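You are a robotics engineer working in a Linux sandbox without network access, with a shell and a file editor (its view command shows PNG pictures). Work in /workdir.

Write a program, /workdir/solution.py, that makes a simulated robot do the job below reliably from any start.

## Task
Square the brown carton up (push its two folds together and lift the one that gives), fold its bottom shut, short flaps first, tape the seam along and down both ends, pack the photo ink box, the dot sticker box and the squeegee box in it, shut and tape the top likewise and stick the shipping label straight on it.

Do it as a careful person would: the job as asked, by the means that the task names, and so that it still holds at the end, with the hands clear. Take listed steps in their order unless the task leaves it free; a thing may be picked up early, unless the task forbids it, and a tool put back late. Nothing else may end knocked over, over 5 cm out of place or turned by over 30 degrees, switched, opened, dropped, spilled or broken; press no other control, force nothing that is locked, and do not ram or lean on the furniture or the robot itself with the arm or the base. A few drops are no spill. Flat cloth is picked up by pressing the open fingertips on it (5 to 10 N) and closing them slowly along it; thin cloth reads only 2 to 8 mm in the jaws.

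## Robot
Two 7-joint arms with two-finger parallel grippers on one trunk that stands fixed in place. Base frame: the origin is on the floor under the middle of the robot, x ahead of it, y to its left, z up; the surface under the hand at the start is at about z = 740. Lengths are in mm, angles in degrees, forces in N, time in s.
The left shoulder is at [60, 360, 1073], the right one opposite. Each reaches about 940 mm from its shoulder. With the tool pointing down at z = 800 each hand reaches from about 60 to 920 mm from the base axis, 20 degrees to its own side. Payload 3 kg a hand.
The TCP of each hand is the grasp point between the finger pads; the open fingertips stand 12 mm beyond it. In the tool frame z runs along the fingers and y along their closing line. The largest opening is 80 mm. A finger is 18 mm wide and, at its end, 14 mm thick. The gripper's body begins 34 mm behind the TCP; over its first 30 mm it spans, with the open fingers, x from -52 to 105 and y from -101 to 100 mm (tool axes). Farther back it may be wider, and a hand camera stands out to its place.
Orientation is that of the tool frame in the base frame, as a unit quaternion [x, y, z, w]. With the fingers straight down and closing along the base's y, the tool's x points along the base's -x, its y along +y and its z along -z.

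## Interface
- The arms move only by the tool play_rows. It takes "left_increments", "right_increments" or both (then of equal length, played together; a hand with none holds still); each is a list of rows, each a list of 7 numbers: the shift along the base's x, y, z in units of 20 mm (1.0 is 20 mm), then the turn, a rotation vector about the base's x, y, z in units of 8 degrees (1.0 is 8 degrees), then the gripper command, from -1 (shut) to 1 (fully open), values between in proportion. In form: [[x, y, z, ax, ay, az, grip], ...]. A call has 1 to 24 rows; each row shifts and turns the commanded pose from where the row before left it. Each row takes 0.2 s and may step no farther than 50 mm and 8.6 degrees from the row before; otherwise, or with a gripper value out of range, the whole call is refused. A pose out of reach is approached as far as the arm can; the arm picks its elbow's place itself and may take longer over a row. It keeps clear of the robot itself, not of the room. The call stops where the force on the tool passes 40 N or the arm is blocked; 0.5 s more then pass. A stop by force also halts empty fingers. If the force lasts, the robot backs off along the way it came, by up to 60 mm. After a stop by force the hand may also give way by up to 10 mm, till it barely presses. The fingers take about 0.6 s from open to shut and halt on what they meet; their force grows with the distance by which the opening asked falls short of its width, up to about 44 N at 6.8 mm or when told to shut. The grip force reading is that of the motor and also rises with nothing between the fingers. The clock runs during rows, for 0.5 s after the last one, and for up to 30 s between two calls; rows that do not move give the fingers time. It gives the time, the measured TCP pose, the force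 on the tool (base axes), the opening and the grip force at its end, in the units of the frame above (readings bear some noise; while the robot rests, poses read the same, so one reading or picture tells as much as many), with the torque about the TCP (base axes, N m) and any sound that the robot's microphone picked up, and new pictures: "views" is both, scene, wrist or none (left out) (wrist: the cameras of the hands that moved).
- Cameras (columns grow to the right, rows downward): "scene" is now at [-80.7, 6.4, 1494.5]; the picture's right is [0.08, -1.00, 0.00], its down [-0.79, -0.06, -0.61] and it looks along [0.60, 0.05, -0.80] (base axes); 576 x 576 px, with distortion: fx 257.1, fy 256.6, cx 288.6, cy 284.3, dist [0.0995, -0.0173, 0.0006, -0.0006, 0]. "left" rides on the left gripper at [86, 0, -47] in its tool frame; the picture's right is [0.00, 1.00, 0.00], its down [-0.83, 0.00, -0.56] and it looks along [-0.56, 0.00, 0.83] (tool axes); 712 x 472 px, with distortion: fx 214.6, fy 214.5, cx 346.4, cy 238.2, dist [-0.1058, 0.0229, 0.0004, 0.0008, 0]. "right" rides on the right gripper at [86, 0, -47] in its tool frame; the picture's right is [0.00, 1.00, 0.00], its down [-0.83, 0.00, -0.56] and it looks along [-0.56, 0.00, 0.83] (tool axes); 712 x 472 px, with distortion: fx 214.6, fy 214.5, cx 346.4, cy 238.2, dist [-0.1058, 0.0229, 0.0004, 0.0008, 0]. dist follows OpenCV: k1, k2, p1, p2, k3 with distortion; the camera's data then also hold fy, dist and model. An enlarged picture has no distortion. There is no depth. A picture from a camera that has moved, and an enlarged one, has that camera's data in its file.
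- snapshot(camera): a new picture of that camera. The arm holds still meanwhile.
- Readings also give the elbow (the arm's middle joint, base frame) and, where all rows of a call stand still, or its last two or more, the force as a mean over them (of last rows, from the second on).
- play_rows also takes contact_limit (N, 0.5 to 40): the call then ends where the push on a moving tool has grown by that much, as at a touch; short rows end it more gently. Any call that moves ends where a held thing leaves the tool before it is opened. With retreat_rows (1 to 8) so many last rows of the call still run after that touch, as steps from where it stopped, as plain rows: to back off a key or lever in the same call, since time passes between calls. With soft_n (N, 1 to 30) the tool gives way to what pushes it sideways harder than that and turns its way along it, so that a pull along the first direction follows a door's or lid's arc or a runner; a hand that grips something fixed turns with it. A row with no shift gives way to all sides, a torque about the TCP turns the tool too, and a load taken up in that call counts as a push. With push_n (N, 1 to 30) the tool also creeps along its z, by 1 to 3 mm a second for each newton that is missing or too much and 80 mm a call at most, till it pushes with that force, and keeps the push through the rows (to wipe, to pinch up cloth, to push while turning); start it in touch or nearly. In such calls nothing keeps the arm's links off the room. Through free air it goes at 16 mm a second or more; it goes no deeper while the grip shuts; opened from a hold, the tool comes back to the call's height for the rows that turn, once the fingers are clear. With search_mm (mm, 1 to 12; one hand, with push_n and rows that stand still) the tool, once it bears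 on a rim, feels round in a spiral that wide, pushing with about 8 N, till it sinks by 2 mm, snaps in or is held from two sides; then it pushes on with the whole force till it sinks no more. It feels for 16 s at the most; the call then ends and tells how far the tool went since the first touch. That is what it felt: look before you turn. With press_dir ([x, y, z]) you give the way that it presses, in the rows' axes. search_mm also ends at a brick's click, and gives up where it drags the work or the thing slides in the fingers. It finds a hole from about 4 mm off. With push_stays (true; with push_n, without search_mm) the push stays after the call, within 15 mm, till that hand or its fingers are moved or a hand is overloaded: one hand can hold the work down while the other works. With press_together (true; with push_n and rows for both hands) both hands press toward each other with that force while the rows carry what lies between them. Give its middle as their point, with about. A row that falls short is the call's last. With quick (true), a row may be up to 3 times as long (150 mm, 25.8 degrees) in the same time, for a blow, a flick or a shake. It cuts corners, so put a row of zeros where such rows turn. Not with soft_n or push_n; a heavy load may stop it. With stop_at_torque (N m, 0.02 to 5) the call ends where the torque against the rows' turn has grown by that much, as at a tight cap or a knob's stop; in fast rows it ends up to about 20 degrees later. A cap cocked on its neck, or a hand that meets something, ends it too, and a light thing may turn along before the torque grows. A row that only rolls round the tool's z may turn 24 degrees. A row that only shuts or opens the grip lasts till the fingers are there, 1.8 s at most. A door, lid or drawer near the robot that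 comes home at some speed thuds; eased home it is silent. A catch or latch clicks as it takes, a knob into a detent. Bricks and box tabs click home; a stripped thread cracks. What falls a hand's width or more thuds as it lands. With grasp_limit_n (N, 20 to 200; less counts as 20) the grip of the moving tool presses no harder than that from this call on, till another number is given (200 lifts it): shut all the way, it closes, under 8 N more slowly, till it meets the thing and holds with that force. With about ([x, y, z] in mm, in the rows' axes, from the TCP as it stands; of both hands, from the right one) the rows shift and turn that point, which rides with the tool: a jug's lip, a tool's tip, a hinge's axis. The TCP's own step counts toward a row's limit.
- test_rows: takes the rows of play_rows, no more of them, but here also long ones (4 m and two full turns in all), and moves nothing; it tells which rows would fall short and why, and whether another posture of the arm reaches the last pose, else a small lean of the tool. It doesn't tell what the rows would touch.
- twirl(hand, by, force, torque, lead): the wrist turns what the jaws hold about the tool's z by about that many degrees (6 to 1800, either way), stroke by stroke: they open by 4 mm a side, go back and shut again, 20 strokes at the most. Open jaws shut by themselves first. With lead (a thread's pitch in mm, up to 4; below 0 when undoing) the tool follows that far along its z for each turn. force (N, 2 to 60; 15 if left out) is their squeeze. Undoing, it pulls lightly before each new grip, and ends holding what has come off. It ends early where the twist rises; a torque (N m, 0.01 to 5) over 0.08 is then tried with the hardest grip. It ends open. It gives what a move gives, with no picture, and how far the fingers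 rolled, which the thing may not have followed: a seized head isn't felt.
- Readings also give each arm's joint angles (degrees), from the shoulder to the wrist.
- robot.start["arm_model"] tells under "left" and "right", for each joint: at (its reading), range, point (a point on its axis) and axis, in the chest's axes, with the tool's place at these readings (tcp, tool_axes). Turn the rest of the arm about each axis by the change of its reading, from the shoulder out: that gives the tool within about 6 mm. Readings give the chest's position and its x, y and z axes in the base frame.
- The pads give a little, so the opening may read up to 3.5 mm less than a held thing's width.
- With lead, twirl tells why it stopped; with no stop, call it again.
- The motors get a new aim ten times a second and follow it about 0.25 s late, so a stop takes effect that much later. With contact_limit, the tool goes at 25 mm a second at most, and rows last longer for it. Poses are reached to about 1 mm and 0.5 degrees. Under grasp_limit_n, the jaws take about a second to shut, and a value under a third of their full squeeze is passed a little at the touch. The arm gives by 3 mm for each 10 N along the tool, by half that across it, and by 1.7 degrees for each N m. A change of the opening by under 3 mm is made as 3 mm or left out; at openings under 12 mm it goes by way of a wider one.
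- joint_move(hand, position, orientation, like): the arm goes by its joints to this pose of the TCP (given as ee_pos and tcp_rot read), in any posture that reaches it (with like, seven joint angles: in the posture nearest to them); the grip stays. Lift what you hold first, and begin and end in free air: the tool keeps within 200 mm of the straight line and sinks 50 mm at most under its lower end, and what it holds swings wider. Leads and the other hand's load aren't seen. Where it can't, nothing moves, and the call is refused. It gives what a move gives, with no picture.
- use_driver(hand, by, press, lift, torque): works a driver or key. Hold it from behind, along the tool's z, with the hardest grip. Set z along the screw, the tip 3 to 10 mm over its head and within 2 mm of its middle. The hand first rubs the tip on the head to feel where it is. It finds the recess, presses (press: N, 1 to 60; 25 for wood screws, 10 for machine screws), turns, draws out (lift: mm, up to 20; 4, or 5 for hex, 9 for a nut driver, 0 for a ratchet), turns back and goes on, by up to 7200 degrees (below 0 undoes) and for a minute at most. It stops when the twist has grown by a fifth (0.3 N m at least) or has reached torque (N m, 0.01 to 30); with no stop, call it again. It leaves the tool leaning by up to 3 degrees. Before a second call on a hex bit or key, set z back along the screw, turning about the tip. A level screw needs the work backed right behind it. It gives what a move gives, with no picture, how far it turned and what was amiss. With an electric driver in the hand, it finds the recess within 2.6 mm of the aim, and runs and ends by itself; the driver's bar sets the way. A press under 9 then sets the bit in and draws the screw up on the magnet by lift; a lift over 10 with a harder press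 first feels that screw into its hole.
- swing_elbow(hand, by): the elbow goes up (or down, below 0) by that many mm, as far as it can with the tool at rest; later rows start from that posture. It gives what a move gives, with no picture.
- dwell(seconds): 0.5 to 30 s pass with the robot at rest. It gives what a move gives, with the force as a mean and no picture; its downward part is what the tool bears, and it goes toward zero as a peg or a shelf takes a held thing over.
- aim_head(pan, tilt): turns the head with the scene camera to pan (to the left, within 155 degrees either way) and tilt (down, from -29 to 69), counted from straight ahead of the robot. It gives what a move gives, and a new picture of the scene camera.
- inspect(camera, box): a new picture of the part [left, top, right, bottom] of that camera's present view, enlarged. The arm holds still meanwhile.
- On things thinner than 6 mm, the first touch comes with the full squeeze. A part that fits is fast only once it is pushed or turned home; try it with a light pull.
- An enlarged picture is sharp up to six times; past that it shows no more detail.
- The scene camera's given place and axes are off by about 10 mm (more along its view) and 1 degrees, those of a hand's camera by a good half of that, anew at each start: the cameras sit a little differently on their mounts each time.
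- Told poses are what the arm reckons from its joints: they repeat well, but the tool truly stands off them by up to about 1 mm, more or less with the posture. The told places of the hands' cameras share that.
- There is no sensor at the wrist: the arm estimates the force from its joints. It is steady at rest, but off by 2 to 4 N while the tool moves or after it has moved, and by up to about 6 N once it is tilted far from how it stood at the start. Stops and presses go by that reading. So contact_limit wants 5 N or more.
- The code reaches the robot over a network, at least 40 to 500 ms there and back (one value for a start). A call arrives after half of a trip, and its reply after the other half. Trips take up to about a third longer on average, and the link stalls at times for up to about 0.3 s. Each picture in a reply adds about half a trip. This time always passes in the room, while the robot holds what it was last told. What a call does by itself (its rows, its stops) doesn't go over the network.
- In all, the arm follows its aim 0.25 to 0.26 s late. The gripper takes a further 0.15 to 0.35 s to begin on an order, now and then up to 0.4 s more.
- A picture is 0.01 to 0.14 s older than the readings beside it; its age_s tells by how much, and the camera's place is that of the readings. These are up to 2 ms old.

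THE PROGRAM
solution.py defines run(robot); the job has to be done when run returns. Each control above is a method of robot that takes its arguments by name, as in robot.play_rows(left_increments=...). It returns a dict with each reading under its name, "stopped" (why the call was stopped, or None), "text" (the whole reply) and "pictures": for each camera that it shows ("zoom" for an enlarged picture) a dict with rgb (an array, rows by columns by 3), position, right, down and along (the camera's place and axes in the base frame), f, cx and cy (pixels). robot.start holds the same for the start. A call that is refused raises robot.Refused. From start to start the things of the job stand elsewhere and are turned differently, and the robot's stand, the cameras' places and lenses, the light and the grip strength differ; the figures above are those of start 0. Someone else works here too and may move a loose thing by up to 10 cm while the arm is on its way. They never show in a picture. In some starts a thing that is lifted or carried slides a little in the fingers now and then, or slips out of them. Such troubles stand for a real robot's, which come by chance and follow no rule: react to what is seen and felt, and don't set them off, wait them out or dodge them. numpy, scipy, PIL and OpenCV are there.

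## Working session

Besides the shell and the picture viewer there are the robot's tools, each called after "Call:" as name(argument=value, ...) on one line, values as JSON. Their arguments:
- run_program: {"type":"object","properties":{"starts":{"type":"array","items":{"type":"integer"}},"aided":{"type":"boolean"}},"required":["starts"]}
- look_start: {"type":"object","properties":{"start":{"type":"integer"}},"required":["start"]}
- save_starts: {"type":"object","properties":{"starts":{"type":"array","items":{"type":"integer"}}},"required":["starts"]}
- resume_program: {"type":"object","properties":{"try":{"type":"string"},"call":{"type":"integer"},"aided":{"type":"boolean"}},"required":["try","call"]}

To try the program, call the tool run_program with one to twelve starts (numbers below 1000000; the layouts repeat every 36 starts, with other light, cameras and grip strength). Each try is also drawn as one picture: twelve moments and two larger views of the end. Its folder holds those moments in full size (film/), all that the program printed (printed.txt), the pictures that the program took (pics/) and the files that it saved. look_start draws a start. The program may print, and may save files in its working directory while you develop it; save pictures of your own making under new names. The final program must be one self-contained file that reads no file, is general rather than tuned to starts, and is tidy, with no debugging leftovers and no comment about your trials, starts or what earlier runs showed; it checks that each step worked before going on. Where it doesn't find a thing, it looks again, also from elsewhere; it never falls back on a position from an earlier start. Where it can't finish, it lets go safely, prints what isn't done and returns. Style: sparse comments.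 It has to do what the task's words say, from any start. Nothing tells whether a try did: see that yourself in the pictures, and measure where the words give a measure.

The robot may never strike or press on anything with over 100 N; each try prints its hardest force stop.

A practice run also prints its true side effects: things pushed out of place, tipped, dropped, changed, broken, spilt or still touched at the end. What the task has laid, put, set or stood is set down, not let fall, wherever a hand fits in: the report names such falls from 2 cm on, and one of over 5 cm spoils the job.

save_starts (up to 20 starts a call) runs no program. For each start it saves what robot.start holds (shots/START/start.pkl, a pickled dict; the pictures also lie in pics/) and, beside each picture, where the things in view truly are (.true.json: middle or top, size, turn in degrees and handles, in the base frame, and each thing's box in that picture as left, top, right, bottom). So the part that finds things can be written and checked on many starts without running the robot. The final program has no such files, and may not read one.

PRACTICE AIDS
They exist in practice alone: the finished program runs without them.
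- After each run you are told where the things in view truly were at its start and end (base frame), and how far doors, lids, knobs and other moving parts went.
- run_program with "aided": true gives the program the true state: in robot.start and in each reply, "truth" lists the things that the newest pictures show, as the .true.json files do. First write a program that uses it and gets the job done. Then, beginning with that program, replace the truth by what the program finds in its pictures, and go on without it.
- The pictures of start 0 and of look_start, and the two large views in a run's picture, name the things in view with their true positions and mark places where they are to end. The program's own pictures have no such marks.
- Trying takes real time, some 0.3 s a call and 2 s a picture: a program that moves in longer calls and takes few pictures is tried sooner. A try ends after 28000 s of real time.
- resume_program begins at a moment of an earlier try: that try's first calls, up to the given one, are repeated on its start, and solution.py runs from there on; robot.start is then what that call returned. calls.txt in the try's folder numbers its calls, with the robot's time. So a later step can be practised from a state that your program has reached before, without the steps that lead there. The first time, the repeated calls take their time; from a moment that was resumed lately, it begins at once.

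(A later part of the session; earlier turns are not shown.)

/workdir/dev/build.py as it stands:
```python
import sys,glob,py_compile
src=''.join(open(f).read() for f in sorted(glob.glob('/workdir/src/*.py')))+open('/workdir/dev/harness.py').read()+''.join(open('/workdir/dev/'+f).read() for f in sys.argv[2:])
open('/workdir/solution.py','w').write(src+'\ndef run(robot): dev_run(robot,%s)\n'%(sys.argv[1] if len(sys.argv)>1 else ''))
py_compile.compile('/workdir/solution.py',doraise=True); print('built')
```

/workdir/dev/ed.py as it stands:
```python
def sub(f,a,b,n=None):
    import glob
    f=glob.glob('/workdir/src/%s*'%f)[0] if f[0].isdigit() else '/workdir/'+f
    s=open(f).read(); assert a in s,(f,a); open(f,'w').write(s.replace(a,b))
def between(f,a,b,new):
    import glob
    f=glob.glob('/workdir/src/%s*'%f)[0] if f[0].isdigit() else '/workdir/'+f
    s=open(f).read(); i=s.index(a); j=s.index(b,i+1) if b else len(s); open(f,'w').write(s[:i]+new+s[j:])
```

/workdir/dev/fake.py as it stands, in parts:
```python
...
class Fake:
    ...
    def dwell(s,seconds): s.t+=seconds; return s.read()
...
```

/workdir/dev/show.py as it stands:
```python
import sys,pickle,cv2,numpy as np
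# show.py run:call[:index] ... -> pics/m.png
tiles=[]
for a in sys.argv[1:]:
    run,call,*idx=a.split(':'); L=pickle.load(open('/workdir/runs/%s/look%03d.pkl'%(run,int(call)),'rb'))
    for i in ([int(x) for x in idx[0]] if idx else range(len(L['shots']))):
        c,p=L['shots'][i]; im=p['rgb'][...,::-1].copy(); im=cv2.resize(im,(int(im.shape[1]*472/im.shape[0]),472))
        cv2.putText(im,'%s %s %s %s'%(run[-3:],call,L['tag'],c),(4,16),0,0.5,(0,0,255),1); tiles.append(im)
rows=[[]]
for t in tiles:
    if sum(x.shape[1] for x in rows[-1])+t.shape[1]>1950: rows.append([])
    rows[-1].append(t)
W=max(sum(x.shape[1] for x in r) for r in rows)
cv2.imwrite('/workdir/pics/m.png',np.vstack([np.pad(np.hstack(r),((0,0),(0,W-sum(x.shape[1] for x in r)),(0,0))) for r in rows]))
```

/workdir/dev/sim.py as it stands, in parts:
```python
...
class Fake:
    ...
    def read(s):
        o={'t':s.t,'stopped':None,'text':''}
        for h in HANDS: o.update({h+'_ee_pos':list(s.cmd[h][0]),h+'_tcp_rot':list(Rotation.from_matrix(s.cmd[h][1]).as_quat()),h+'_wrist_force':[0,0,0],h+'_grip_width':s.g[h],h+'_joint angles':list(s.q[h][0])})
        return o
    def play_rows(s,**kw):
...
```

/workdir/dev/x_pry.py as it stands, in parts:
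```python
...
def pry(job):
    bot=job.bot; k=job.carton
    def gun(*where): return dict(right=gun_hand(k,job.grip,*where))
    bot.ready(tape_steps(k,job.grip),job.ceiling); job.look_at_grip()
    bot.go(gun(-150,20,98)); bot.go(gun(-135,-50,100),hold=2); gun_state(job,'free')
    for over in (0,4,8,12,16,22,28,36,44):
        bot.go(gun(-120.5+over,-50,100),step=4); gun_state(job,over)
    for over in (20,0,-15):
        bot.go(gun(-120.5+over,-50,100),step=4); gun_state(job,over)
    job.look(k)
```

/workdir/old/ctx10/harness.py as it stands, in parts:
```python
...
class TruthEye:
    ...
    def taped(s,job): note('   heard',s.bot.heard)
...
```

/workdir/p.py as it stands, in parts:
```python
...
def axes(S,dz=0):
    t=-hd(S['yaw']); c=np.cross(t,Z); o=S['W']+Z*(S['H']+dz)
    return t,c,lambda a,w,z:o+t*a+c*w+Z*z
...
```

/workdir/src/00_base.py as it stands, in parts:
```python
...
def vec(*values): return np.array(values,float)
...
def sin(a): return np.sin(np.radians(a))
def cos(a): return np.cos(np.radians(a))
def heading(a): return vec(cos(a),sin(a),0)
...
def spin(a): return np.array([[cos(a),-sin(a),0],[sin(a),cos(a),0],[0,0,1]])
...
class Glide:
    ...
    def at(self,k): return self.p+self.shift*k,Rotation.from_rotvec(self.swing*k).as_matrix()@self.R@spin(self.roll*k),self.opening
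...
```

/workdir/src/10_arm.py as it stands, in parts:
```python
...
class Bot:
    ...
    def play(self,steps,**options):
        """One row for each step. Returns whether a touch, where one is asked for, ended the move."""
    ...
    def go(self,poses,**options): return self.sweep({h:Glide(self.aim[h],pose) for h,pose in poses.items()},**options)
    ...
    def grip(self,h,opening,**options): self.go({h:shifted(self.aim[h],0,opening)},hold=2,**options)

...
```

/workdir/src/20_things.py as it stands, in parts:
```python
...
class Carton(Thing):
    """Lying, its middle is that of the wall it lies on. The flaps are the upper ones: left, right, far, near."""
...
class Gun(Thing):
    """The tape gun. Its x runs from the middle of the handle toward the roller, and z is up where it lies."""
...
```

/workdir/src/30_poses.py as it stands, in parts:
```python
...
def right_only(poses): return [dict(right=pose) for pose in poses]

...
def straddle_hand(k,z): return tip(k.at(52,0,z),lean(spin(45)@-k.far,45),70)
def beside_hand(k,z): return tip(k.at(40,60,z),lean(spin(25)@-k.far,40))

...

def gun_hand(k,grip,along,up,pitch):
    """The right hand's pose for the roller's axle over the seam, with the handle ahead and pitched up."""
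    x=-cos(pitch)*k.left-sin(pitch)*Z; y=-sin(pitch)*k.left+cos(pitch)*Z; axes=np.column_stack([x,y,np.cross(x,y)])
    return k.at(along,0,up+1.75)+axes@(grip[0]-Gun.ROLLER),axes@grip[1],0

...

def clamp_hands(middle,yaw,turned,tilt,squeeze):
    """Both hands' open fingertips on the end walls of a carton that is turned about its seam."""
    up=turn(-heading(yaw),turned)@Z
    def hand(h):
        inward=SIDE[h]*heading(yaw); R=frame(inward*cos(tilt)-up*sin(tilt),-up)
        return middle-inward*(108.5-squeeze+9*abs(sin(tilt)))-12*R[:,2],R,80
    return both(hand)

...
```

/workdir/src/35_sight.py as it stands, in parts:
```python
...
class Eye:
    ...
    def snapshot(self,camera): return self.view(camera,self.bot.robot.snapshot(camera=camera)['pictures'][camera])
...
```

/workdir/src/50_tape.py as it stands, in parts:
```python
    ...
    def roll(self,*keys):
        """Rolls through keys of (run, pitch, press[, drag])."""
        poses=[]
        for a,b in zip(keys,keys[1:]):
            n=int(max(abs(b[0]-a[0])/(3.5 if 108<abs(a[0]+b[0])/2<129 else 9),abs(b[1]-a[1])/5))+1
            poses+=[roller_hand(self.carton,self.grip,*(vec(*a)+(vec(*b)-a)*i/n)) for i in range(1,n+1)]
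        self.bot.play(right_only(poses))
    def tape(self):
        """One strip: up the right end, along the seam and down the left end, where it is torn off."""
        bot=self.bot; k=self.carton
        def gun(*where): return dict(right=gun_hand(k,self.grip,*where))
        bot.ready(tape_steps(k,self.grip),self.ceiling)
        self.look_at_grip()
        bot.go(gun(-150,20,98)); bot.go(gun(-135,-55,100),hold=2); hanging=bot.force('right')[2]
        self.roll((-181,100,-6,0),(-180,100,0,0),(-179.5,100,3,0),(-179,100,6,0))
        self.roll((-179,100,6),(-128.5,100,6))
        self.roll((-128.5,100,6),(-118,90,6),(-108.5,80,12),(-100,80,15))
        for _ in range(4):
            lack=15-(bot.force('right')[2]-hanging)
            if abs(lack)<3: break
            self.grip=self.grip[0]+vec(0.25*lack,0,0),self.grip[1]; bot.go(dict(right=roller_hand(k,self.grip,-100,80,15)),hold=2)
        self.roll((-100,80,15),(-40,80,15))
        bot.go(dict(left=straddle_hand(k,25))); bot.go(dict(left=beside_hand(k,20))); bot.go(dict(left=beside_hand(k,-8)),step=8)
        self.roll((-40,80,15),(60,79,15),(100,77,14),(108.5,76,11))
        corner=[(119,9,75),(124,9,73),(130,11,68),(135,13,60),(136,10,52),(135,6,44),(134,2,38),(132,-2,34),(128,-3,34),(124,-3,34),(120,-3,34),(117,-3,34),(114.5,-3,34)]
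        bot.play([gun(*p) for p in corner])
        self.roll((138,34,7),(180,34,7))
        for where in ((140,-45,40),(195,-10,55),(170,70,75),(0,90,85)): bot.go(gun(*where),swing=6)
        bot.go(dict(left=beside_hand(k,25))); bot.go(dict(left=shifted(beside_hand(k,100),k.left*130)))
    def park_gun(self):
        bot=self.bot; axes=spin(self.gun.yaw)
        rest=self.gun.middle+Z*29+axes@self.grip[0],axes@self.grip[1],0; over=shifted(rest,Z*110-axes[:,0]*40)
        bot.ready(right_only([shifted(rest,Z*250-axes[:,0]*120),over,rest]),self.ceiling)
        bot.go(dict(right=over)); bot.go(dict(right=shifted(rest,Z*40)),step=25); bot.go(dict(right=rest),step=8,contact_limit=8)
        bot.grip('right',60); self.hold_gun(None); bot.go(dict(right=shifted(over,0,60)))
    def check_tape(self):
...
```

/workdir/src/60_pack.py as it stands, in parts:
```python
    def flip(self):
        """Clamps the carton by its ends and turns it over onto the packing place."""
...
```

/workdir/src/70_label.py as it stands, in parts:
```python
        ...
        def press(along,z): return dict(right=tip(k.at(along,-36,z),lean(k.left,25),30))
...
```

View /workdir/pics/m.png

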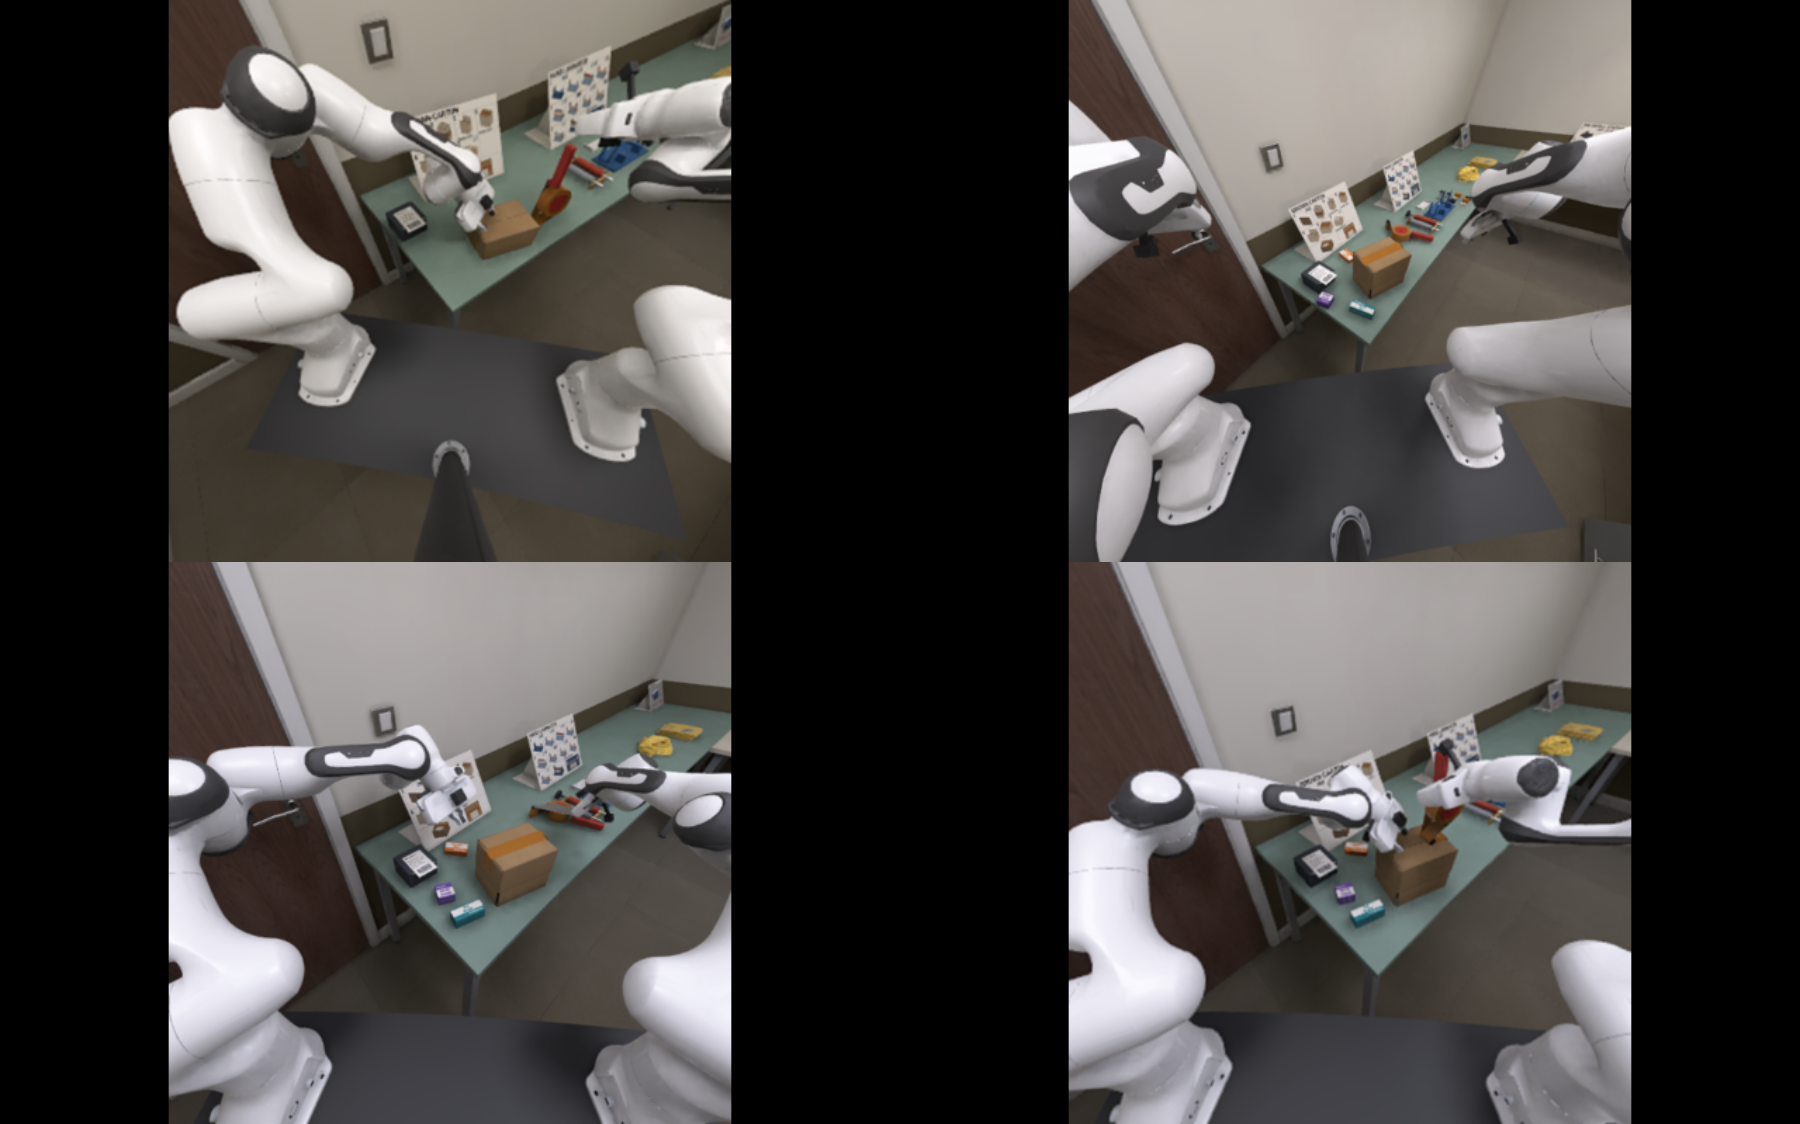

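```bash
cd /workdir; grep -n -E 'park_gun|take_gun|tape:|roll' runs/067_start27/dev.txt | grep -v ' l\[' | sed -E 's/q\[[^]]*\]//' | cut -c1-135 | tail -32; tail -3 runs/067_start27/calls.txt | cut -c1-200; cat > solution.py <<'E'
import numpy as np
def run(robot):
    def look():
        r=robot.dwell(seconds=0.5); print(r['t'],r['right_ee_pos'],r['right_wrist_force'],r['right_grip_width'],r['right_grip_force'],r.get('heard'))
        robot.inspect(camera='scene',box=[300,170,460,330]); robot.snapshot(camera='right')
    look()
    for i in range(3):
        r=robot.play_rows(right_increments=[[0.3,0.35,-0.75,0,0,0,-1]]*3); print(r['stopped']); look()
E
```

```text
110:128 join t170 take_gun:636 r[875, -442, 983] e[-0.4, 0.6, -0.3] F[1, 1, -2] M[0.02, 0.05, 0.04] w0.0   
111:131 play t172 take_gun:636 r[875, -442, 830] e[-0.2, -0.2, 0.5] F[2, 1, -2] M[-0.04, 0.06, 0.02] w59.7   
112:132 play t173 take_gun:637 r[885, -431, 799] e[-0.1, -0.1, 0.3] F[0, 1, -2] M[-0.04, -0.14, 0.04] w59.7   
113:133 play t174 take_gun:637 r[885, -431, 770] e[0.0, -0.4, 0.7] F[0, 0, -1] M[0.03, -0.07, 0.06] w59.7   
114:134 play t176 take_gun:637 r[885, -431, 770] e[0.0, -0.2, 0.7] F[2, 0, -1] M[0.0, -0.04, 0.11] w22.0   
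115:135 play t179 take_gun:639 r[885, -431, 800] e[-0.2, -0.5, 0.8] F[2, -1, -6] M[-0.2, 0.19, 0.08] w22.0   
116:136 play t182 take_gun:639 r[807, -523, 1050] e[-0.4, -0.6, 0.6] F[3, 1, -8] M[-0.12, 0.29, -0.04] w22.0   
117:== 7 take_gun call 136 real 380 inv [597.5, -180.0] yaw-61.0 sk87 [90, 90, 90, 90]
119:137 join t184 tape:654 r[807, -523, 1049] e[-0.7, -0.1, 0.1] F[2, 2, -6] M[-0.37, 0.43, 0.01] w22.0   
120:138 join t188 tape:654 r[699, -364, 1187] e[-0.5, 0.0, -0.0] F[-1, 1, -7] M[0.17, -0.17, -0.15] w22.0   
121:139 play t189 tape:654 r[700, -364, 1133] e[0.4, -0.1, -0.7] F[0, 1, -5] M[-0.07, -0.03, -0.08] w22.0   
123:141 play t190 tape:656 r[699, -364, 1134] e[-0.0, 0.7, -0.0] F[0, 2, -5] M[-0.13, -0.05, -0.21] w22.0   
124:142 play t191 tape:656 r[694, -357, 1057] e[-0.4, 0.0, 0.3] F[0, 1, -6] M[0.06, 0.03, -0.05] w22.0   
125:143 play t192 roll:649 r[684, -338, 1065] e[1.2, -3.1, -0.2] F[2, -3, -6] M[-0.74, -0.44, -0.21] w22.0  rip 
126:144 play t194 roll:649 r[682, -334, 1117] e[0.1, -1.1, -0.0] F[1, 0, -5] M[-0.33, -0.25, -0.18] w22.0  rip 
127:145 play t196 roll:649 r[642, -263, 1134] e[-0.3, -0.5, 1.4] F[2, 0, -1] M[0.1, -0.3, 0.04] w22.0  rip 
128:146 play t198 tape:663 r[642, -263, 1134] e[-0.5, 0.1, 3.7] F[1, 0, 5] M[0.02, -0.3, 0.05] w22.0   
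129:147 play t199 tape:663 r[642, -262, 1134] e[-0.4, 0.5, 4.7] F[0, 0, 8] M[-0.03, -0.27, 0.02] w22.0   
130:148 play t201 roll:649 r[613, -210, 1134] e[-0.8, 0.2, 4.7] F[1, -1, 10] M[-0.41, -0.16, -0.05] w22.0  rip 
134:152 play t210 roll:649 r[536, -68, 1130] e[1.4, -0.1, 0.9] F[-2, 1, -4] M[0.44, 0.05, 0.05] w22.0  rip, rip, rip 
135:153 play t214 tape:668 r[471, 48, 1055] e[-0.7, 1.7, 0.1] F[-5, 7, -6] M[0.77, 0.3, -0.15] w22.6  rip 
136:154 play t215 roll:649 r[472, 46, 1014] e[-0.3, 1.3, 1.1] F[-2, 6, -5] M[0.95, 0.36, -0.03] w22.9  rip 
137:155 play t217 tape:670 r[466, 56, 1027] e[-0.0, 0.4, -0.3] F[0, 2, -6] M[0.16, 0.03, -0.18] w22.9   
138:156 play t219 tape:670 r[461, 65, 1090] e[0.4, 0.1, -0.0] F[0, 2, -7] M[0.22, -0.14, -0.16] w22.6   
139:157 play t220 tape:670 r[506, -15, 1189] e[0.9, 0.1, 0.1] F[-1, 1, -7] M[0.16, -0.03, -0.1] w22.0  snap 
140:158 play t223 tape:670 r[604, -195, 1208] e[-0.2, -0.5, -0.8] F[-1, 1, -8] M[0.08, -0.07, -0.14] w22.0   
145:161 join t230 park_gun:675 r[810, -521, 1020] e[0.3, -0.6, -0.0] F[0, 2, -6] M[-0.54, 0.19, -0.02] w22.0   
146:162 join t231 park_gun:675 r[811, -520, 1019] e[0.8, -0.4, -0.3] F[1, 1, -6] M[-0.32, 0.14, 0.04] w22.0   
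147:163 play t232 park_gun:675 r[809, -519, 1020] e[-0.7, 0.8, 0.1] F[2, 0, -6] M[-0.24, 0.22, 0.09] w22.0   
148:164 play t234 park_gun:676 r[861, -458, 880] e[-0.2, 0.5, 0.3] F[1, -1, -2] M[0.09, -0.12, 0.1] w0.0   stopped in row 6 (right hand
165 233.9 s inspect
166 234.0 s snapshot
167 234.1 s snapshot
```

Call:
resume_program(try="067_start27", call=163)

```text
start 27: the program ran to its end; ended at 241 s after 15 calls; force stops 0; side effects: none; picture: runs/071_start27/film.png
truly, at the start (base frame, mm): brown carton middle [603.0, -143.0, 742.0], turned -48.0 degrees; photo ink box middle [435.0, -25.0, 761.0], turned 118.0 degrees; brown carton inside top [570.0, -173.0, 818.0], turned -48.0 degrees; dot sticker box middle [511.0, 52.0, 759.0], turned -71.0 degrees; squeegee box middle [744.0, 18.0, 752.0], turned 84.0 degrees; shipping label middle [600.0, 147.0, 815.0], turned -49.0 degrees; label feeder middle [619.0, 164.0, 777.0], turned -49.0 degrees; brown carton left bottom flap middle [520.0, -178.0, 748.0], turned to 0.0 degrees (shut 90.0, open 0.0); brown carton front bottom flap middle [537.0, -203.0, 742.0], turned to 0.0 degrees (shut 90.0, open 0.0); brown carton back bottom flap middle [638.0, -314.0, 751.0], turned to 0.0 degrees (shut 90.0, open 0.0); brown carton left wall middle [582.0, -121.0, 748.0], turned to 2.0 degrees (shut 90.0, open 0.0); brown carton back wall middle [704.0, -254.0, 751.0], turned to 178.0 degrees (shut 90.0, open 0.0); door lever middle [644.0, 589.0, 1021.0], turned to -0.0 degrees (shut 0.0, open 40.0); brown carton left top flap middle [645.0, -63.0, 748.0], turned to 0.0 degrees (shut 90.0, open 0.0); light switch rocker middle [908.0, 271.0, 1193.0], turned to 7.0 degrees (shut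 -7.0, open 7.0); brown carton front top flap middle [668.0, -83.0, 742.0], turned to 0.0 degrees (shut 90.0, open 0.0)
truly, at the end (base frame, mm): brown carton middle [529.0, -215.0, 866.0], turned -61.0 degrees; photo ink box middle [435.0, -25.0, 761.0], turned 118.0 degrees; brown carton inside top [596.0, -178.0, 911.0], turned -61.0 degrees; dot sticker box middle [511.0, 52.0, 759.0], turned -71.0 degrees; squeegee box middle [744.0, 18.0, 752.0], turned 84.0 degrees; shipping label middle [600.0, 147.0, 815.0], turned -49.0 degrees; red tape gun middle [932.0, -420.0, 769.0], turned 59.0 degrees; brown carton left bottom flap middle [563.0, -121.0, 913.0], turned to 90.0 degrees (shut 90.0, open 0.0); brown carton left wall middle [547.0, -87.0, 866.0], turned to 87.4 degrees (shut 90.0, open 0.0); grey pressure roller middle [1019.0, -531.0, 765.0], turned 45.0 degrees; brown carton back bottom flap middle [633.0, -165.0, 917.0], turned to 90.3 degrees (shut 90.0, open 0.0); brown carton front bottom flap middle [563.0, -197.0, 917.0], turned to 90.3 degrees (shut 90.0, open 0.0); brown carton back wall middle [667.0, -147.0, 866.0], turned to 92.6 degrees (shut 90.0, open 0.0); roller cradle middle [1043.0, -555.0, 753.0], turned 45.0 degrees; red drive roller middle [1072.0, -572.0, 765.0], turned 45.0 degrees; brown carton left top flap middle [547.0, -87.0, 782.0], turned to 0.0 degrees (shut 90.0, open 0.0)
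truly, parts that move: brown carton left bottom flap turns from 90 (shut) to 0 (open) degrees: 0 at the start, -2.2 to 119.8 on the way, 90 at the end; brown carton front bottom flap turns from 90 (shut) to 0 (open) degrees: 0 at the start, -3.5 to 90.3 on the way, 90.3 at the end; brown carton back bottom flap turns from 90 (shut) to 0 (open) degrees: 0 at the start, -1.8 to 90.3 on the way, 90.3 at the end; brown carton left wall turns from 90 (shut) to 0 (open) degrees: 2 at the start, 2 to 134 on the way, 87.4 at the end; brown carton back wall turns from 90 (shut) to 0 (open) degrees: 178 at the start, 46 to 178 on the way, 92.6 at the end; door lever turns from 0 (shut) to 40 (open) degrees: -0 at the start, -0 to -0 on the way, -0 at the end; brown carton left top flap turns from 90 (shut) to 0 (open) degrees: 0 at the start, 0 to 0 on the way, 0 at the end; light switch rocker turns from -7 (shut) to 7 (open) degrees: 7 at the start, 7 to 7 on the way, 7 at the end
232.8 [809.4, -520.1, 1019.4] [1.9, 0.0, -5.7] 22.0 28.6 None
None
235.3 [827.6, -498.7, 974.5] [1.7, 1.2, -7.2] 22.0 28.8 None
None
237.8 [845.5, -477.9, 929.8] [1.2, 0.1, -5.8] 22.0 29.2 None
stopped in row 3 (right hand): the held thing left the tool; the commanded pose is now the measured one
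240.7 [863.8, -456.6, 884.5] [0.1, 0.4, -2.2] 0.0 21.0 None
```

```bash
cd /workdir; ls runs/071_start27/pics | grep png | tr '\n' ' '; python3 - <<'E'
import cv2,numpy as np,glob
z=sorted(glob.glob('runs/071_start27/pics/*zoom*.png')); r=sorted(glob.glob('runs/071_start27/pics/*right*.png'))[-4:]
a=np.hstack([cv2.resize(cv2.imread(x),(480,480)) for x in z[-4:]]); b=np.hstack([cv2.resize(cv2.imread(x),(480,318)) for x in r])
cv2.imwrite('pics/m.png',np.vstack([a,b]))
E
```

```text
195_zoom.png 196_right.png 199_zoom.png 200_right.png 204_zoom.png 205_right.png 208_zoom.png 209_right.png 
```

View /workdir/pics/m.png

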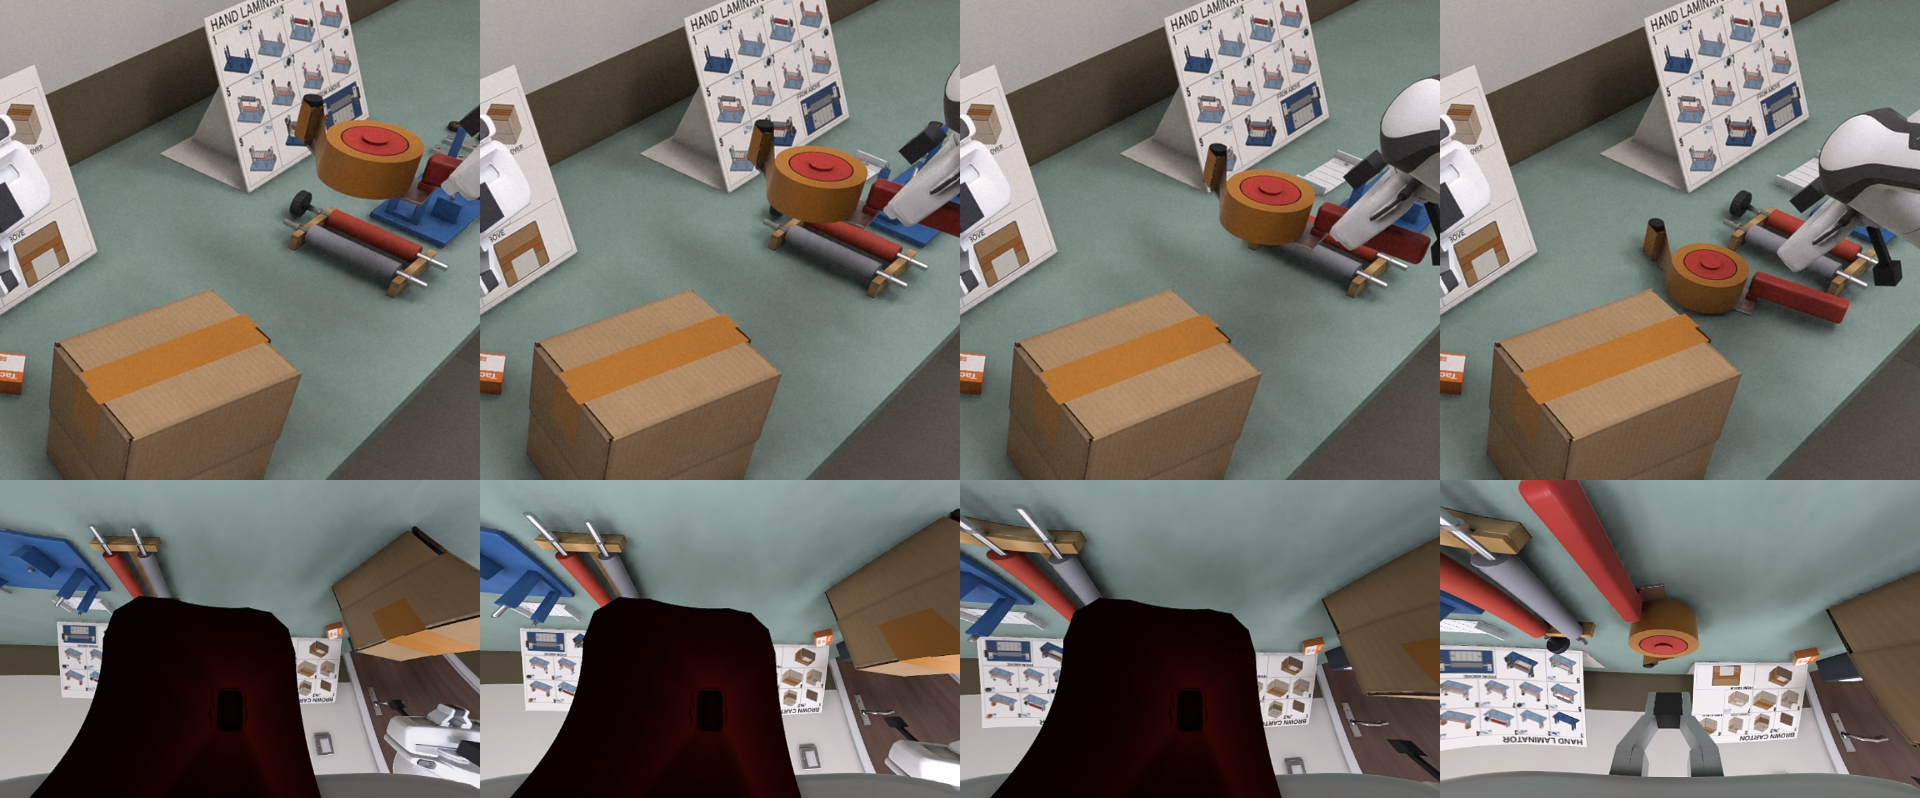

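```bash
cd /workdir
python3 - <<'E'
exec(open('/workdir/dev/ed.py').read())
between('30','def gun_hand','def clamp_hands','''def gun_hand(k,grip,along,up,pitch,pry=0):
    """The right hand's pose for the roller's axle over the seam, with the handle ahead and pitched up. The hand is pitched more by the angle that the gun pries the jaws."""
    x=-cos(pitch)*k.left-sin(pitch)*Z; y=-sin(pitch)*k.left+cos(pitch)*Z; axes=np.column_stack([x,y,np.cross(x,y)])
    return k.at(along,0,up+1.75)+axes@(grip[0]-Gun.ROLLER),axes@spin(-pry)@grip[1],0

def roller_hand(k,grip,run,pitch,press,pry=0,drag=2):
    """The same for a point run mm along the tape from mid seam, aimed so that the yielding arm presses with that force."""
    end=np.sign(run); over=abs(run)-108.5; normal=heading(90-end*90*np.clip(over/20,0,1))[:2]
    axle=vec(end*min(abs(run),108.5),-max(over-20,0))+12*normal
    force=press*normal-drag*vec(normal[1],-normal[0])
    lever=200*vec(-sin(pitch),cos(pitch))-33*vec(cos(pitch),sin(pitch))
    along,up=axle-0.25*(force-(0,3.5))-4.4e-5*(force@lever-315*cos(pitch))*lever
    return gun_hand(k,grip,along,up,pitch,pry)

def tape_steps(k,grip):
    first=[(-150,20,92),(-112,-52,97),(-112,5,97),(-105,9,80),(-40,10,80)]; rest=[(110,9,75),(135,14,60),(130,-4,24),(114,-58,20),(195,-10,55),(170,70,75),(0,90,85)]
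    steps=right_only(gun_hand(k,grip,*p) for p in first)+[dict(left=p) for p in (straddle_hand(k,25),beside_hand(k,20),beside_hand(k,-8))]
    return steps+right_only(gun_hand(k,grip,*p) for p in rest)

''')
between('50','        bot.go(gun(-150,20,98))','        for where in ((140','''        pry=np.interp(bot.last['right_grip_force'],(22,36),(5,0))
        bot.go(gun(-150,20,92)); bot.go(gun(-135,-55,92),hold=2); hanging=bot.force('right')[2]
        self.roll((-181,92,-6,0,0),(-180,92,0,0,0),(-179.5,92,3,0,0),(-179,92,6,0,0),(-179,92,6,0.4*pry,1),(-179,92,6,0.8*pry,2),(-128.5,92,6,1.1*pry,2))
        self.roll((-128.5,92,6,1.1*pry),(-118,87,6,pry),(-108.5,80,11,0.8*pry),(-100,80,15,0.5*pry))
        for _ in range(4):
            lack=15-(bot.force('right')[2]-hanging)
            if abs(lack)<3: break
            self.grip=self.grip[0]+vec(0.25*lack,0,0),self.grip[1]; bot.go(dict(right=roller_hand(k,self.grip,-100,80,15,0.5*pry)),hold=2)
        self.roll((-100,80,15,0.5*pry),(-40,80,15,0))
        bot.go(dict(left=straddle_hand(k,25))); bot.go(dict(left=beside_hand(k,20))); bot.go(dict(left=beside_hand(k,-8)),step=8)
        self.roll((-40,80,15),(60,79,15),(100,77,14),(108.5,76,11))
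        corner=[(119,9,75),(124,9,73),(130,11,68),(135,13,60),(137,11,52),(137,8,44),(137,5,36),(136,1,29),(133,-2,24),(128,-3,24),(124,-3,24),(120,-3,24),(117,-3,24),(115,-3,24,-0.5*pry)]
        bot.play([gun(*p) for p in corner])
        self.roll((134,24,8,-0.6*pry),(143,24,8,-0.9*pry),(180,24,8,-1.1*pry))
''')
sub('50','((140,-45,40),','((140,-45,32),')
sub('50','(run, pitch, press[, drag])','(run, pitch, press, pry, drag)')
E
cat > dev/x_gun.py <<'E'
def leave(job):
    job.tape(); job.taped.add(job.carton.stance); job.gun.middle=job.gun.middle-job.along*60-job.back*60; job.gun.yaw+=35; job.park_gun(); job.check_tape()
E
python3 - <<'E'
import glob
src=''.join(open(f).read() for f in sorted(glob.glob('/workdir/src/*.py'))); exec(src)
k=Carton(vec(500,0,0),-60,'upright',90)
a=gun_hand(k,Gun.GRIP,0,0,90,5); b=gun_hand(k,Gun.GRIP,0,0,95); print(np.round(a[1]-b[1],4))
E
python3 dev/build.py "resume=('069_start102',206),only=leave" x_gun.py
```

```text
[[-0.  0.  0.]
 [ 0.  0. -0.]
 [ 0.  0.  0.]]
built
```

Call:
resume_program(try="069_start102", call=206)

```text
start 102: the program ran to its end; ended at 366 s after 41 calls; force stops 0; side effects: none; picture: runs/072_start102/film.png
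truly, at the start (base frame, mm): brown carton middle [598.0, -209.0, 742.0], turned -45.0 degrees; photo ink box middle [434.0, -140.0, 761.0], turned -49.0 degrees; brown carton inside top [566.0, -240.0, 818.0], turned -45.0 degrees; dot sticker box middle [474.0, 40.0, 759.0], turned 60.0 degrees; squeegee box middle [771.0, -83.0, 752.0], turned 123.0 degrees; shipping label middle [583.0, 46.0, 815.0], turned -45.0 degrees; label feeder middle [602.0, 64.0, 777.0], turned -45.0 degrees; brown carton back bottom flap middle [641.0, -377.0, 751.0], turned to 0.0 degrees (shut 90.0, open 0.0); brown carton front bottom flap middle [535.0, -271.0, 742.0], turned to 0.0 degrees (shut 90.0, open 0.0); brown carton back wall middle [703.0, -315.0, 751.0], turned to 178.0 degrees (shut 90.0, open 0.0); brown carton left bottom flap middle [516.0, -247.0, 748.0], turned to 0.0 degrees (shut 90.0, open 0.0); light switch rocker middle [908.0, 200.0, 1193.0], turned to 7.0 degrees (shut -7.0, open 7.0); brown carton left wall middle [576.0, -187.0, 748.0], turned to 2.0 degrees (shut 90.0, open 0.0); carton leaflet middle [950.0, -4.0, 873.0], turned -45.0 degrees; brown carton left top flap middle [636.0, -127.0, 748.0], turned to 0.0 degrees (shut 90.0, open 0.0); brown carton back top flap middle [766.0, -252.0, 751.0], turned to 0.0 degrees (shut 90.0, open 0.0)
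truly, at the end (base frame, mm): brown carton middle [507.0, -253.0, 866.0], turned -65.0 degrees; photo ink box middle [405.0, -117.0, 761.0], turned -121.0 degrees; brown carton inside top [577.0, -221.0, 911.0], turned -65.0 degrees; dot sticker box middle [474.0, 40.0, 759.0], turned 60.0 degrees; squeegee box middle [773.0, -91.0, 752.0], turned -146.0 degrees; shipping label middle [583.0, 46.0, 815.0], turned -45.0 degrees; brown carton left bottom flap middle [548.0, -162.0, 913.0], turned to 90.0 degrees (shut 90.0, open 0.0); brown carton right bottom flap middle [608.0, -286.0, 913.0], turned to 90.0 degrees (shut 90.0, open 0.0); brown carton left wall middle [533.0, -127.0, 866.0], turned to 87.4 degrees (shut 90.0, open 0.0); brown carton right wall middle [623.0, -321.0, 866.0], turned to 87.4 degrees (shut 90.0, open 0.0); brown carton front bottom flap middle [542.0, -237.0, 917.0], turned to 90.3 degrees (shut 90.0, open 0.0); brown carton back bottom flap middle [614.0, -211.0, 917.0], turned to 90.3 degrees (shut 90.0, open 0.0); brown carton left top flap middle [533.0, -127.0, 782.0], turned to 0.0 degrees (shut 90.0, open 0.0); brown carton right top flap middle [623.0, -321.0, 782.0], turned to 0.0 degrees (shut 90.0, open 0.0); brown carton back wall middle [649.0, -195.0, 866.0], turned to 92.6 degrees (shut 90.0, open 0.0); red tape gun middle [745.0, -432.0, 769.0], turned 83.0 degrees
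truly, parts that move: brown carton back bottom flap turns from 90 (shut) to 0 (open) degrees: 0 at the start, 0 to 90.3 on the way, 90.3 at the end; brown carton front bottom flap turns from 90 (shut) to 0 (open) degrees: 0 at the start, 0 to 90.3 on the way, 90.3 at the end; brown carton back wall turns from 90 (shut) to 0 (open) degrees: 178 at the start, 92.6 to 178 on the way, 92.6 at the end; brown carton left bottom flap turns from 90 (shut) to 0 (open) degrees: 0 at the start, 0 to 90 on the way, 90 at the end; light switch rocker turns from -7 (shut) to 7 (open) degrees: 7 at the start, 7 to 7 on the way, 7 at the end; brown carton left wall turns from 90 (shut) to 0 (open) degrees: 2 at the start, 2 to 87.4 on the way, 87.4 at the end; brown carton left top flap turns from 90 (shut) to 0 (open) degrees: 0 at the start, 0 to 0 on the way, 0 at the end; brown carton back top flap turns from 90 (shut) to 0 (open) degrees: 0 at the start, 0 to 2.9 on the way, 2 at the end
t 364.7 real 140
```

```bash
cd /workdir; sed -E 's/q\[[^]]*\]//; s/r\[[^]]*\]//' runs/072_start102/dev.txt | grep -v ' l\[' | cut -c1-130; python3 dev/show.py 072_start102:$(ls runs/072_start102/look*.pkl | tail -1 | sed 's/.*look//; s/.pkl//')
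```

```text
   plan 18 ('left', 'right') l:-18 r:j19
207 join t302 tape:984  e[-0.2, 0.1, 0.3] F[3, -2, -4] M[0.16, 0.21, -0.05] w22.0   
208 join t305 tape:984  e[0.6, 0.5, -0.4] F[2, 0, -3] M[0.12, 0.19, 0.45] w22.0   
209 play t306 tape:984  e[-0.5, 0.1, 0.2] F[2, -1, -3] M[0.0, 0.21, 0.3] w22.0   
   grip [36.3, 0.0, 1.2] turn -11.7
213 play t308 tape:987  e[-1.5, -0.4, 1.1] F[2, -2, -4] M[0.17, 0.15, 0.46] w22.0   
214 play t310 tape:987  e[-0.5, -0.3, 0.5] F[2, -1, -3] M[0.02, 0.2, 0.21] w22.0   
215 play t312 roll:979  e[-0.9, -0.9, 0.8] F[2, -4, -4] M[-0.33, -0.13, 0.31] w24.1  rip, rip 
216 play t314 roll:979  e[-1.2, -0.3, 3.0] F[3, -3, 5] M[0.17, 0.06, 0.44] w22.0   
217 play t316 tape:993  e[-1.4, -0.4, 4.6] F[3, -1, 10] M[0.01, 0.18, 0.28] w22.0   
218 play t318 roll:979  e[-1.4, -0.7, 4.8] F[4, -5, 10] M[-0.08, 0.19, 0.48] w22.0  rip, rip 
222 play t326 roll:979  e[-2.4, 0.6, 1.8] F[2, 2, 0] M[0.51, 0.59, 0.18] w22.0  rip, rip, rip 
223 play t330 tape:998  e[-1.7, 2.3, 1.2] F[2, 4, -4] M[0.73, 0.56, -0.05] w24.5  rip 
224 play t332 roll:979  e[-2.0, 2.8, 1.2] F[1, 4, -4] M[0.92, 0.39, 0.16] w25.6  rip 
225 play t333 tape:1000  e[-0.1, -0.4, 0.5] F[3, -4, -4] M[0.26, 0.29, 0.36] w25.6   
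226 play t335 tape:1000  e[-0.8, -0.8, 0.3] F[2, -1, -3] M[0.25, 0.38, 0.25] w24.1  snap 
227 play t337 tape:1000  e[-1.2, -0.1, 0.7] F[4, -1, -4] M[0.04, 0.44, 0.18] w22.1   
228 play t339 tape:1000  e[-1.1, -0.2, 0.5] F[2, 0, -4] M[-0.02, 0.35, 0.2] w22.0   
== tape call 230 real 95 inv [581.9, -225.5] yaw-63.9 sk88 [90, 90, 90, 90]
   plan 20 ('left', 'right') l:-25 r:j20
231 join t345 park_gun:1005  e[-0.1, 0.6, -0.4] F[2, -2, -4] M[0.18, 0.13, 0.34] w22.0   
232 join t349 park_gun:1005  e[-0.1, -0.8, 0.1] F[-1, 0, -6] M[-0.28, -0.06, 0.23] w22.0   
233 play t350 park_gun:1005  e[0.6, 0.6, -0.1] F[-1, 1, -4] M[-0.63, -0.26, 0.12] w22.0   
234 play t351 park_gun:1006  e[-0.1, 1.0, -0.8] F[1, -1, -4] M[-0.23, -0.24, 0.32] w22.0   
235 play t353 park_gun:1006  e[0.5, 0.8, 0.0] F[-1, 0, -4] M[-0.32, -0.1, 0.26] w22.0   
236 play t355 park_gun:1006  e[0.2, 0.5, 0.1] F[1, 1, -3] M[-0.43, -0.07, 0.38] w22.0   
237 play t357 park_gun:1007  e[0.4, 0.4, 0.5] F[-1, -1, 0] M[-0.01, -0.34, 0.27] w59.9   
238 play t359 park_gun:1007  e[-0.3, 0.8, 0.6] F[2, 2, -2] M[-0.03, -0.06, 0.35] w59.9   
== park_gun call 238 real 123 inv [581.9, -225.5] yaw-63.9 sk88 [90, 90, 90, 90]
   plan 20 None l:g21 r:g23
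   look 244 inv [579.1, -223.4] yaw-65.4 sk88 [90, 90, 89, 90] moved [-3, 2] -1 | 273/0 sure 
   shares [1.0, 1.0, 1.0]
   shares [1.0, 1.0, 1.0]
   shares [1.0, 1.0, 1.0]
   shares [1.0]
   shares [0.92, 1.0]
== check_tape call 247 real 140 inv [579.1, -223.4] yaw-65.4 sk88 [90, 90, 89, 90]
```

View /workdir/pics/m.png

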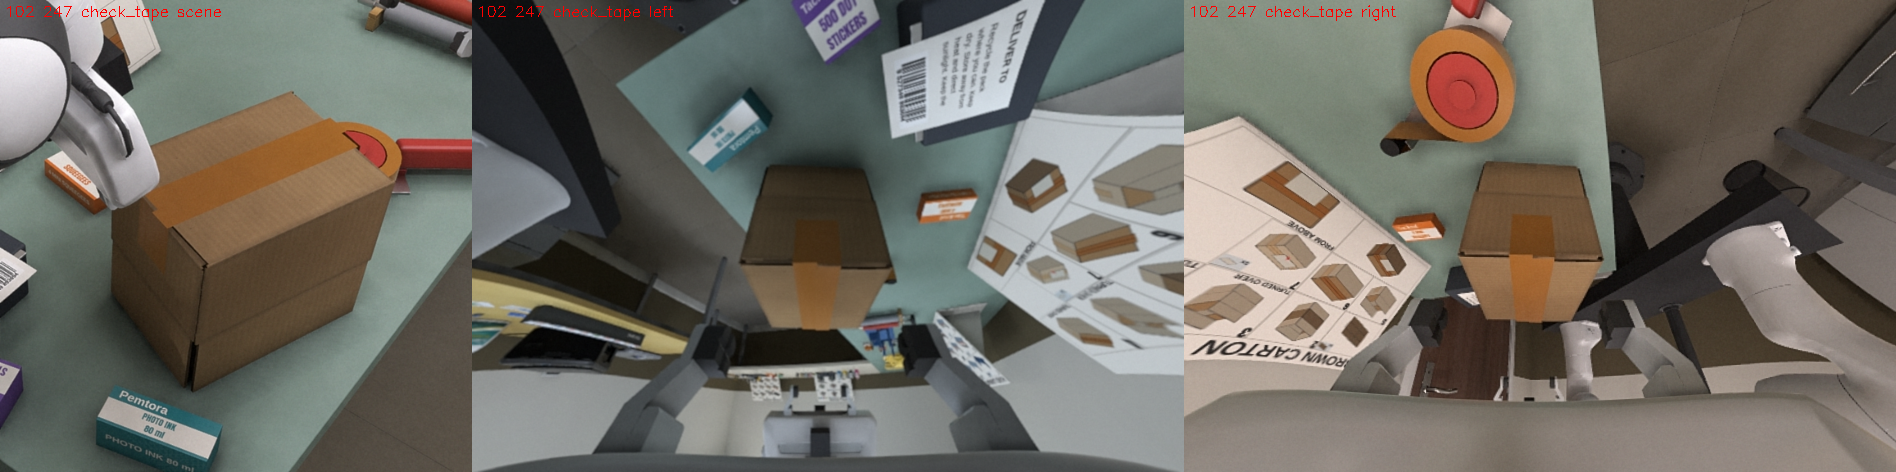

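```bash
cd /workdir; for s in 101 104; do cat runs/069_start$s/printed.txt | cut -c1-120; grep -B12 -A3 -m1 'TROUBLE.*in the way' runs/069_start$s/dev.txt | sed -E 's/q\[[^]]*\]//' | cut -c1-170; done
```

```text
[48 tidy] Trying to square the carton up: stopped in row 6 (right hand): the held thing left the tool; the commanded pos
[165 fold_long] Trying to shut and tape the bottom: the carton is not where it should be
[350 pack] Trying to pack the dot sticker box: something is in the way of the fingers
[373 pack] Trying to pack the dot sticker box: something is in the way of the fingers
[396 pack] Trying to pack the dot sticker box: something is in the way of the fingers
[419 pack] Trying to pack the dot sticker box: something is in the way of the fingers
[442 pack] Trying to pack the dot sticker box: something is in the way of the fingers
Not done: pack the dot sticker box; pack the squeegee box; shut and tape the top; put the tape gun back; stick the label
t 652.6 real 1388
   plan 20 ('left', 'right') l:g23 r:-25
335 play t523 pack:1170 l[421, 389, 1158] e[0.6, -1.0, -1.5] F[0, -1, 2] M[0.0, -0.08, -0.02] w80.0   
336 play t524 pack:1170 l[421, 389, 1158] e[0.6, -1.0, -1.5] F[0, -1, 2] M[-0.01, -0.04, -0.02] w80.0   
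   look 339 dot sticker box [513.6, -15.0] yaw50.7 moved [0, 0] 0 | 114/0 sure err[-0.2, 0.3] -0.3 tilt0
   plan 19 ('left', 'right') l:-23 r:g19
340 play t528 pick:1096 r[584, -218, 968] e[-1.5, 1.2, 0.1] F[-2, 3, 0] M[-0.22, -0.14, -0.17] w79.6   
341 play t533 pick:1096 r[498, 16, 947] e[-0.4, 0.6, -0.5] F[0, 0, 0] M[-0.08, -0.11, 0.12] w79.6   
   look 344 dot sticker box [513.7, -14.8] yaw50.7 moved [0, 0] 0 | 136/0 sure err[-0.1, 0.3] -0.3 tilt0
345 play t536 pick:1097 r[498, 16, 845] e[-1.0, 0.6, -0.8] F[-3, 0, 4] M[0.0, -0.47, 0.32] w79.6   
   look 348 dot sticker box [514.0, -14.9] yaw50.8 moved [0, 0] 0 | 126/0 sure err[0.1, 0.1] -0.2 tilt0
349 play t538 pick:1098 r[506, 0, 810] e[-0.4, 0.8, -0.7] F[-2, 1, 0] M[-0.27, -0.11, 0.16] w79.6   
350 play t541 pick:1098 r[511, -12, 782] e[-1.5, 4.5, 6.3] F[-2, 0, 7] M[0.05, -0.22, 0.13] w79.6   stopped in row 5 (right hand): the force on the tool changed by as muc
   TROUBLE 350 pack something is in the way of the fingers
351 play t543 let_go:1252 r[519, -3, 851] e[-0.2, -0.9, 0.2] F[-2, 0, 2] M[-0.08, -0.25, -0.03] w79.6   
   plan 20 None l:g23 r:g21
352 play t545 tour:812 l[421, 389, 1158] e[0.7, -1.2, -1.5] F[-1, 1, 0] M[-0.13, -0.14, -0.04] w80.0  r[519, -3, 948] e[-0.7, -0.9, -0.2] F[-1, 1, 2] M[-0.13, -0.07, -0.0
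[293 pack] Trying to pack the dot sticker box: something is in the way of the fingers
[317 pack] Trying to pack the dot sticker box: something is in the way of the fingers
[341 pack] Trying to pack the dot sticker box: something is in the way of the fingers
[365 pack] Trying to pack the dot sticker box: something is in the way of the fingers
[389 pack] Trying to pack the dot sticker box: something is in the way of the fingers
Not done: pack the dot sticker box; pack the squeegee box; shut and tape the top; put the tape gun back; stick the label
t 570.3 real 1198
277 play t435 pack:1170 l[420, 389, 1161] e[0.0, -1.1, 0.7] F[0, 1, -1] M[-0.07, -0.16, -0.02] w80.0   
   look 280 dot sticker box [539.8, -42.8] yaw113.3 moved [-4, 4] 1 | 131/0 sure err[0.2, 0.1] 0.3 tilt0
   plan 18 ('left', 'right') l:-23 r:j18
281 play t440 pick:1096 r[576, -276, 967] e[0.0, -0.0, -1.1] F[-2, 1, 0] M[-0.13, -0.18, 0.03] w79.6   
282 join t441 pick:1096 r[576, -276, 968] e[0.0, -0.0, 0.1] F[-2, -1, 0] M[0.06, -0.12, -0.01] w79.6   
283 join t444 pick:1096 r[584, -209, 1085] e[-0.5, 0.0, -0.0] F[0, -1, 0] M[-0.08, 0.05, 0.04] w79.6   
284 join t446 pick:1096 r[530, -10, 947] e[0.0, -0.2, -0.3] F[2, 0, 2] M[0.01, 0.08, -0.06] w79.6   
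   look 287 dot sticker box [540.8, -43.3] yaw114.0 moved [1, 0] 1 | 86/0 sure err[-0.6, -0.6] 1.0 tilt0
288 play t449 pick:1097 r[531, -10, 846] e[-0.3, -0.2, 0.3] F[0, 0, 1] M[-0.15, -0.1, -0.07] w79.6   
   look 291 dot sticker box [540.9, -43.1] yaw113.4 moved [0, 0] -1 | 76/0 sure err[-0.5, -0.8] 0.4 tilt0
292 play t452 pick:1098 r[535, -27, 811] e[0.1, -0.5, 0.8] F[-1, 0, 2] M[-0.1, -0.07, 0.05] w79.6   
293 play t454 pick:1098 r[539, -41, 783] e[0.4, 2.8, 7.5] F[1, 0, 4] M[0.12, -0.05, 0.31] w79.6   stopped in row 5 (right hand): the force on the tool changed by as much 
   TROUBLE 293 pack something is in the way of the fingers
294 play t456 let_go:1252 r[551, -36, 850] e[-1.1, -0.4, -1.0] F[-1, -1, 1] M[0.05, -0.17, -0.07] w79.6   
   plan 20 ('left', 'right') l:g23 r:j25
295 play t459 tour:812 l[420, 389, 1161] e[0.1, -1.2, 0.6] F[0, -1, -1] M[-0.1, -0.02, 0.13] w80.0  r[551, -36, 946] e[-1.2, 0.2, -1.1] F[1, 0, 0] M[-0.27, 0.1, -0.1] w79
```

```bash
cd /workdir; python3 dev/show.py 069_start101:348:02 069_start104:291:02
```

```text
(no output)
```

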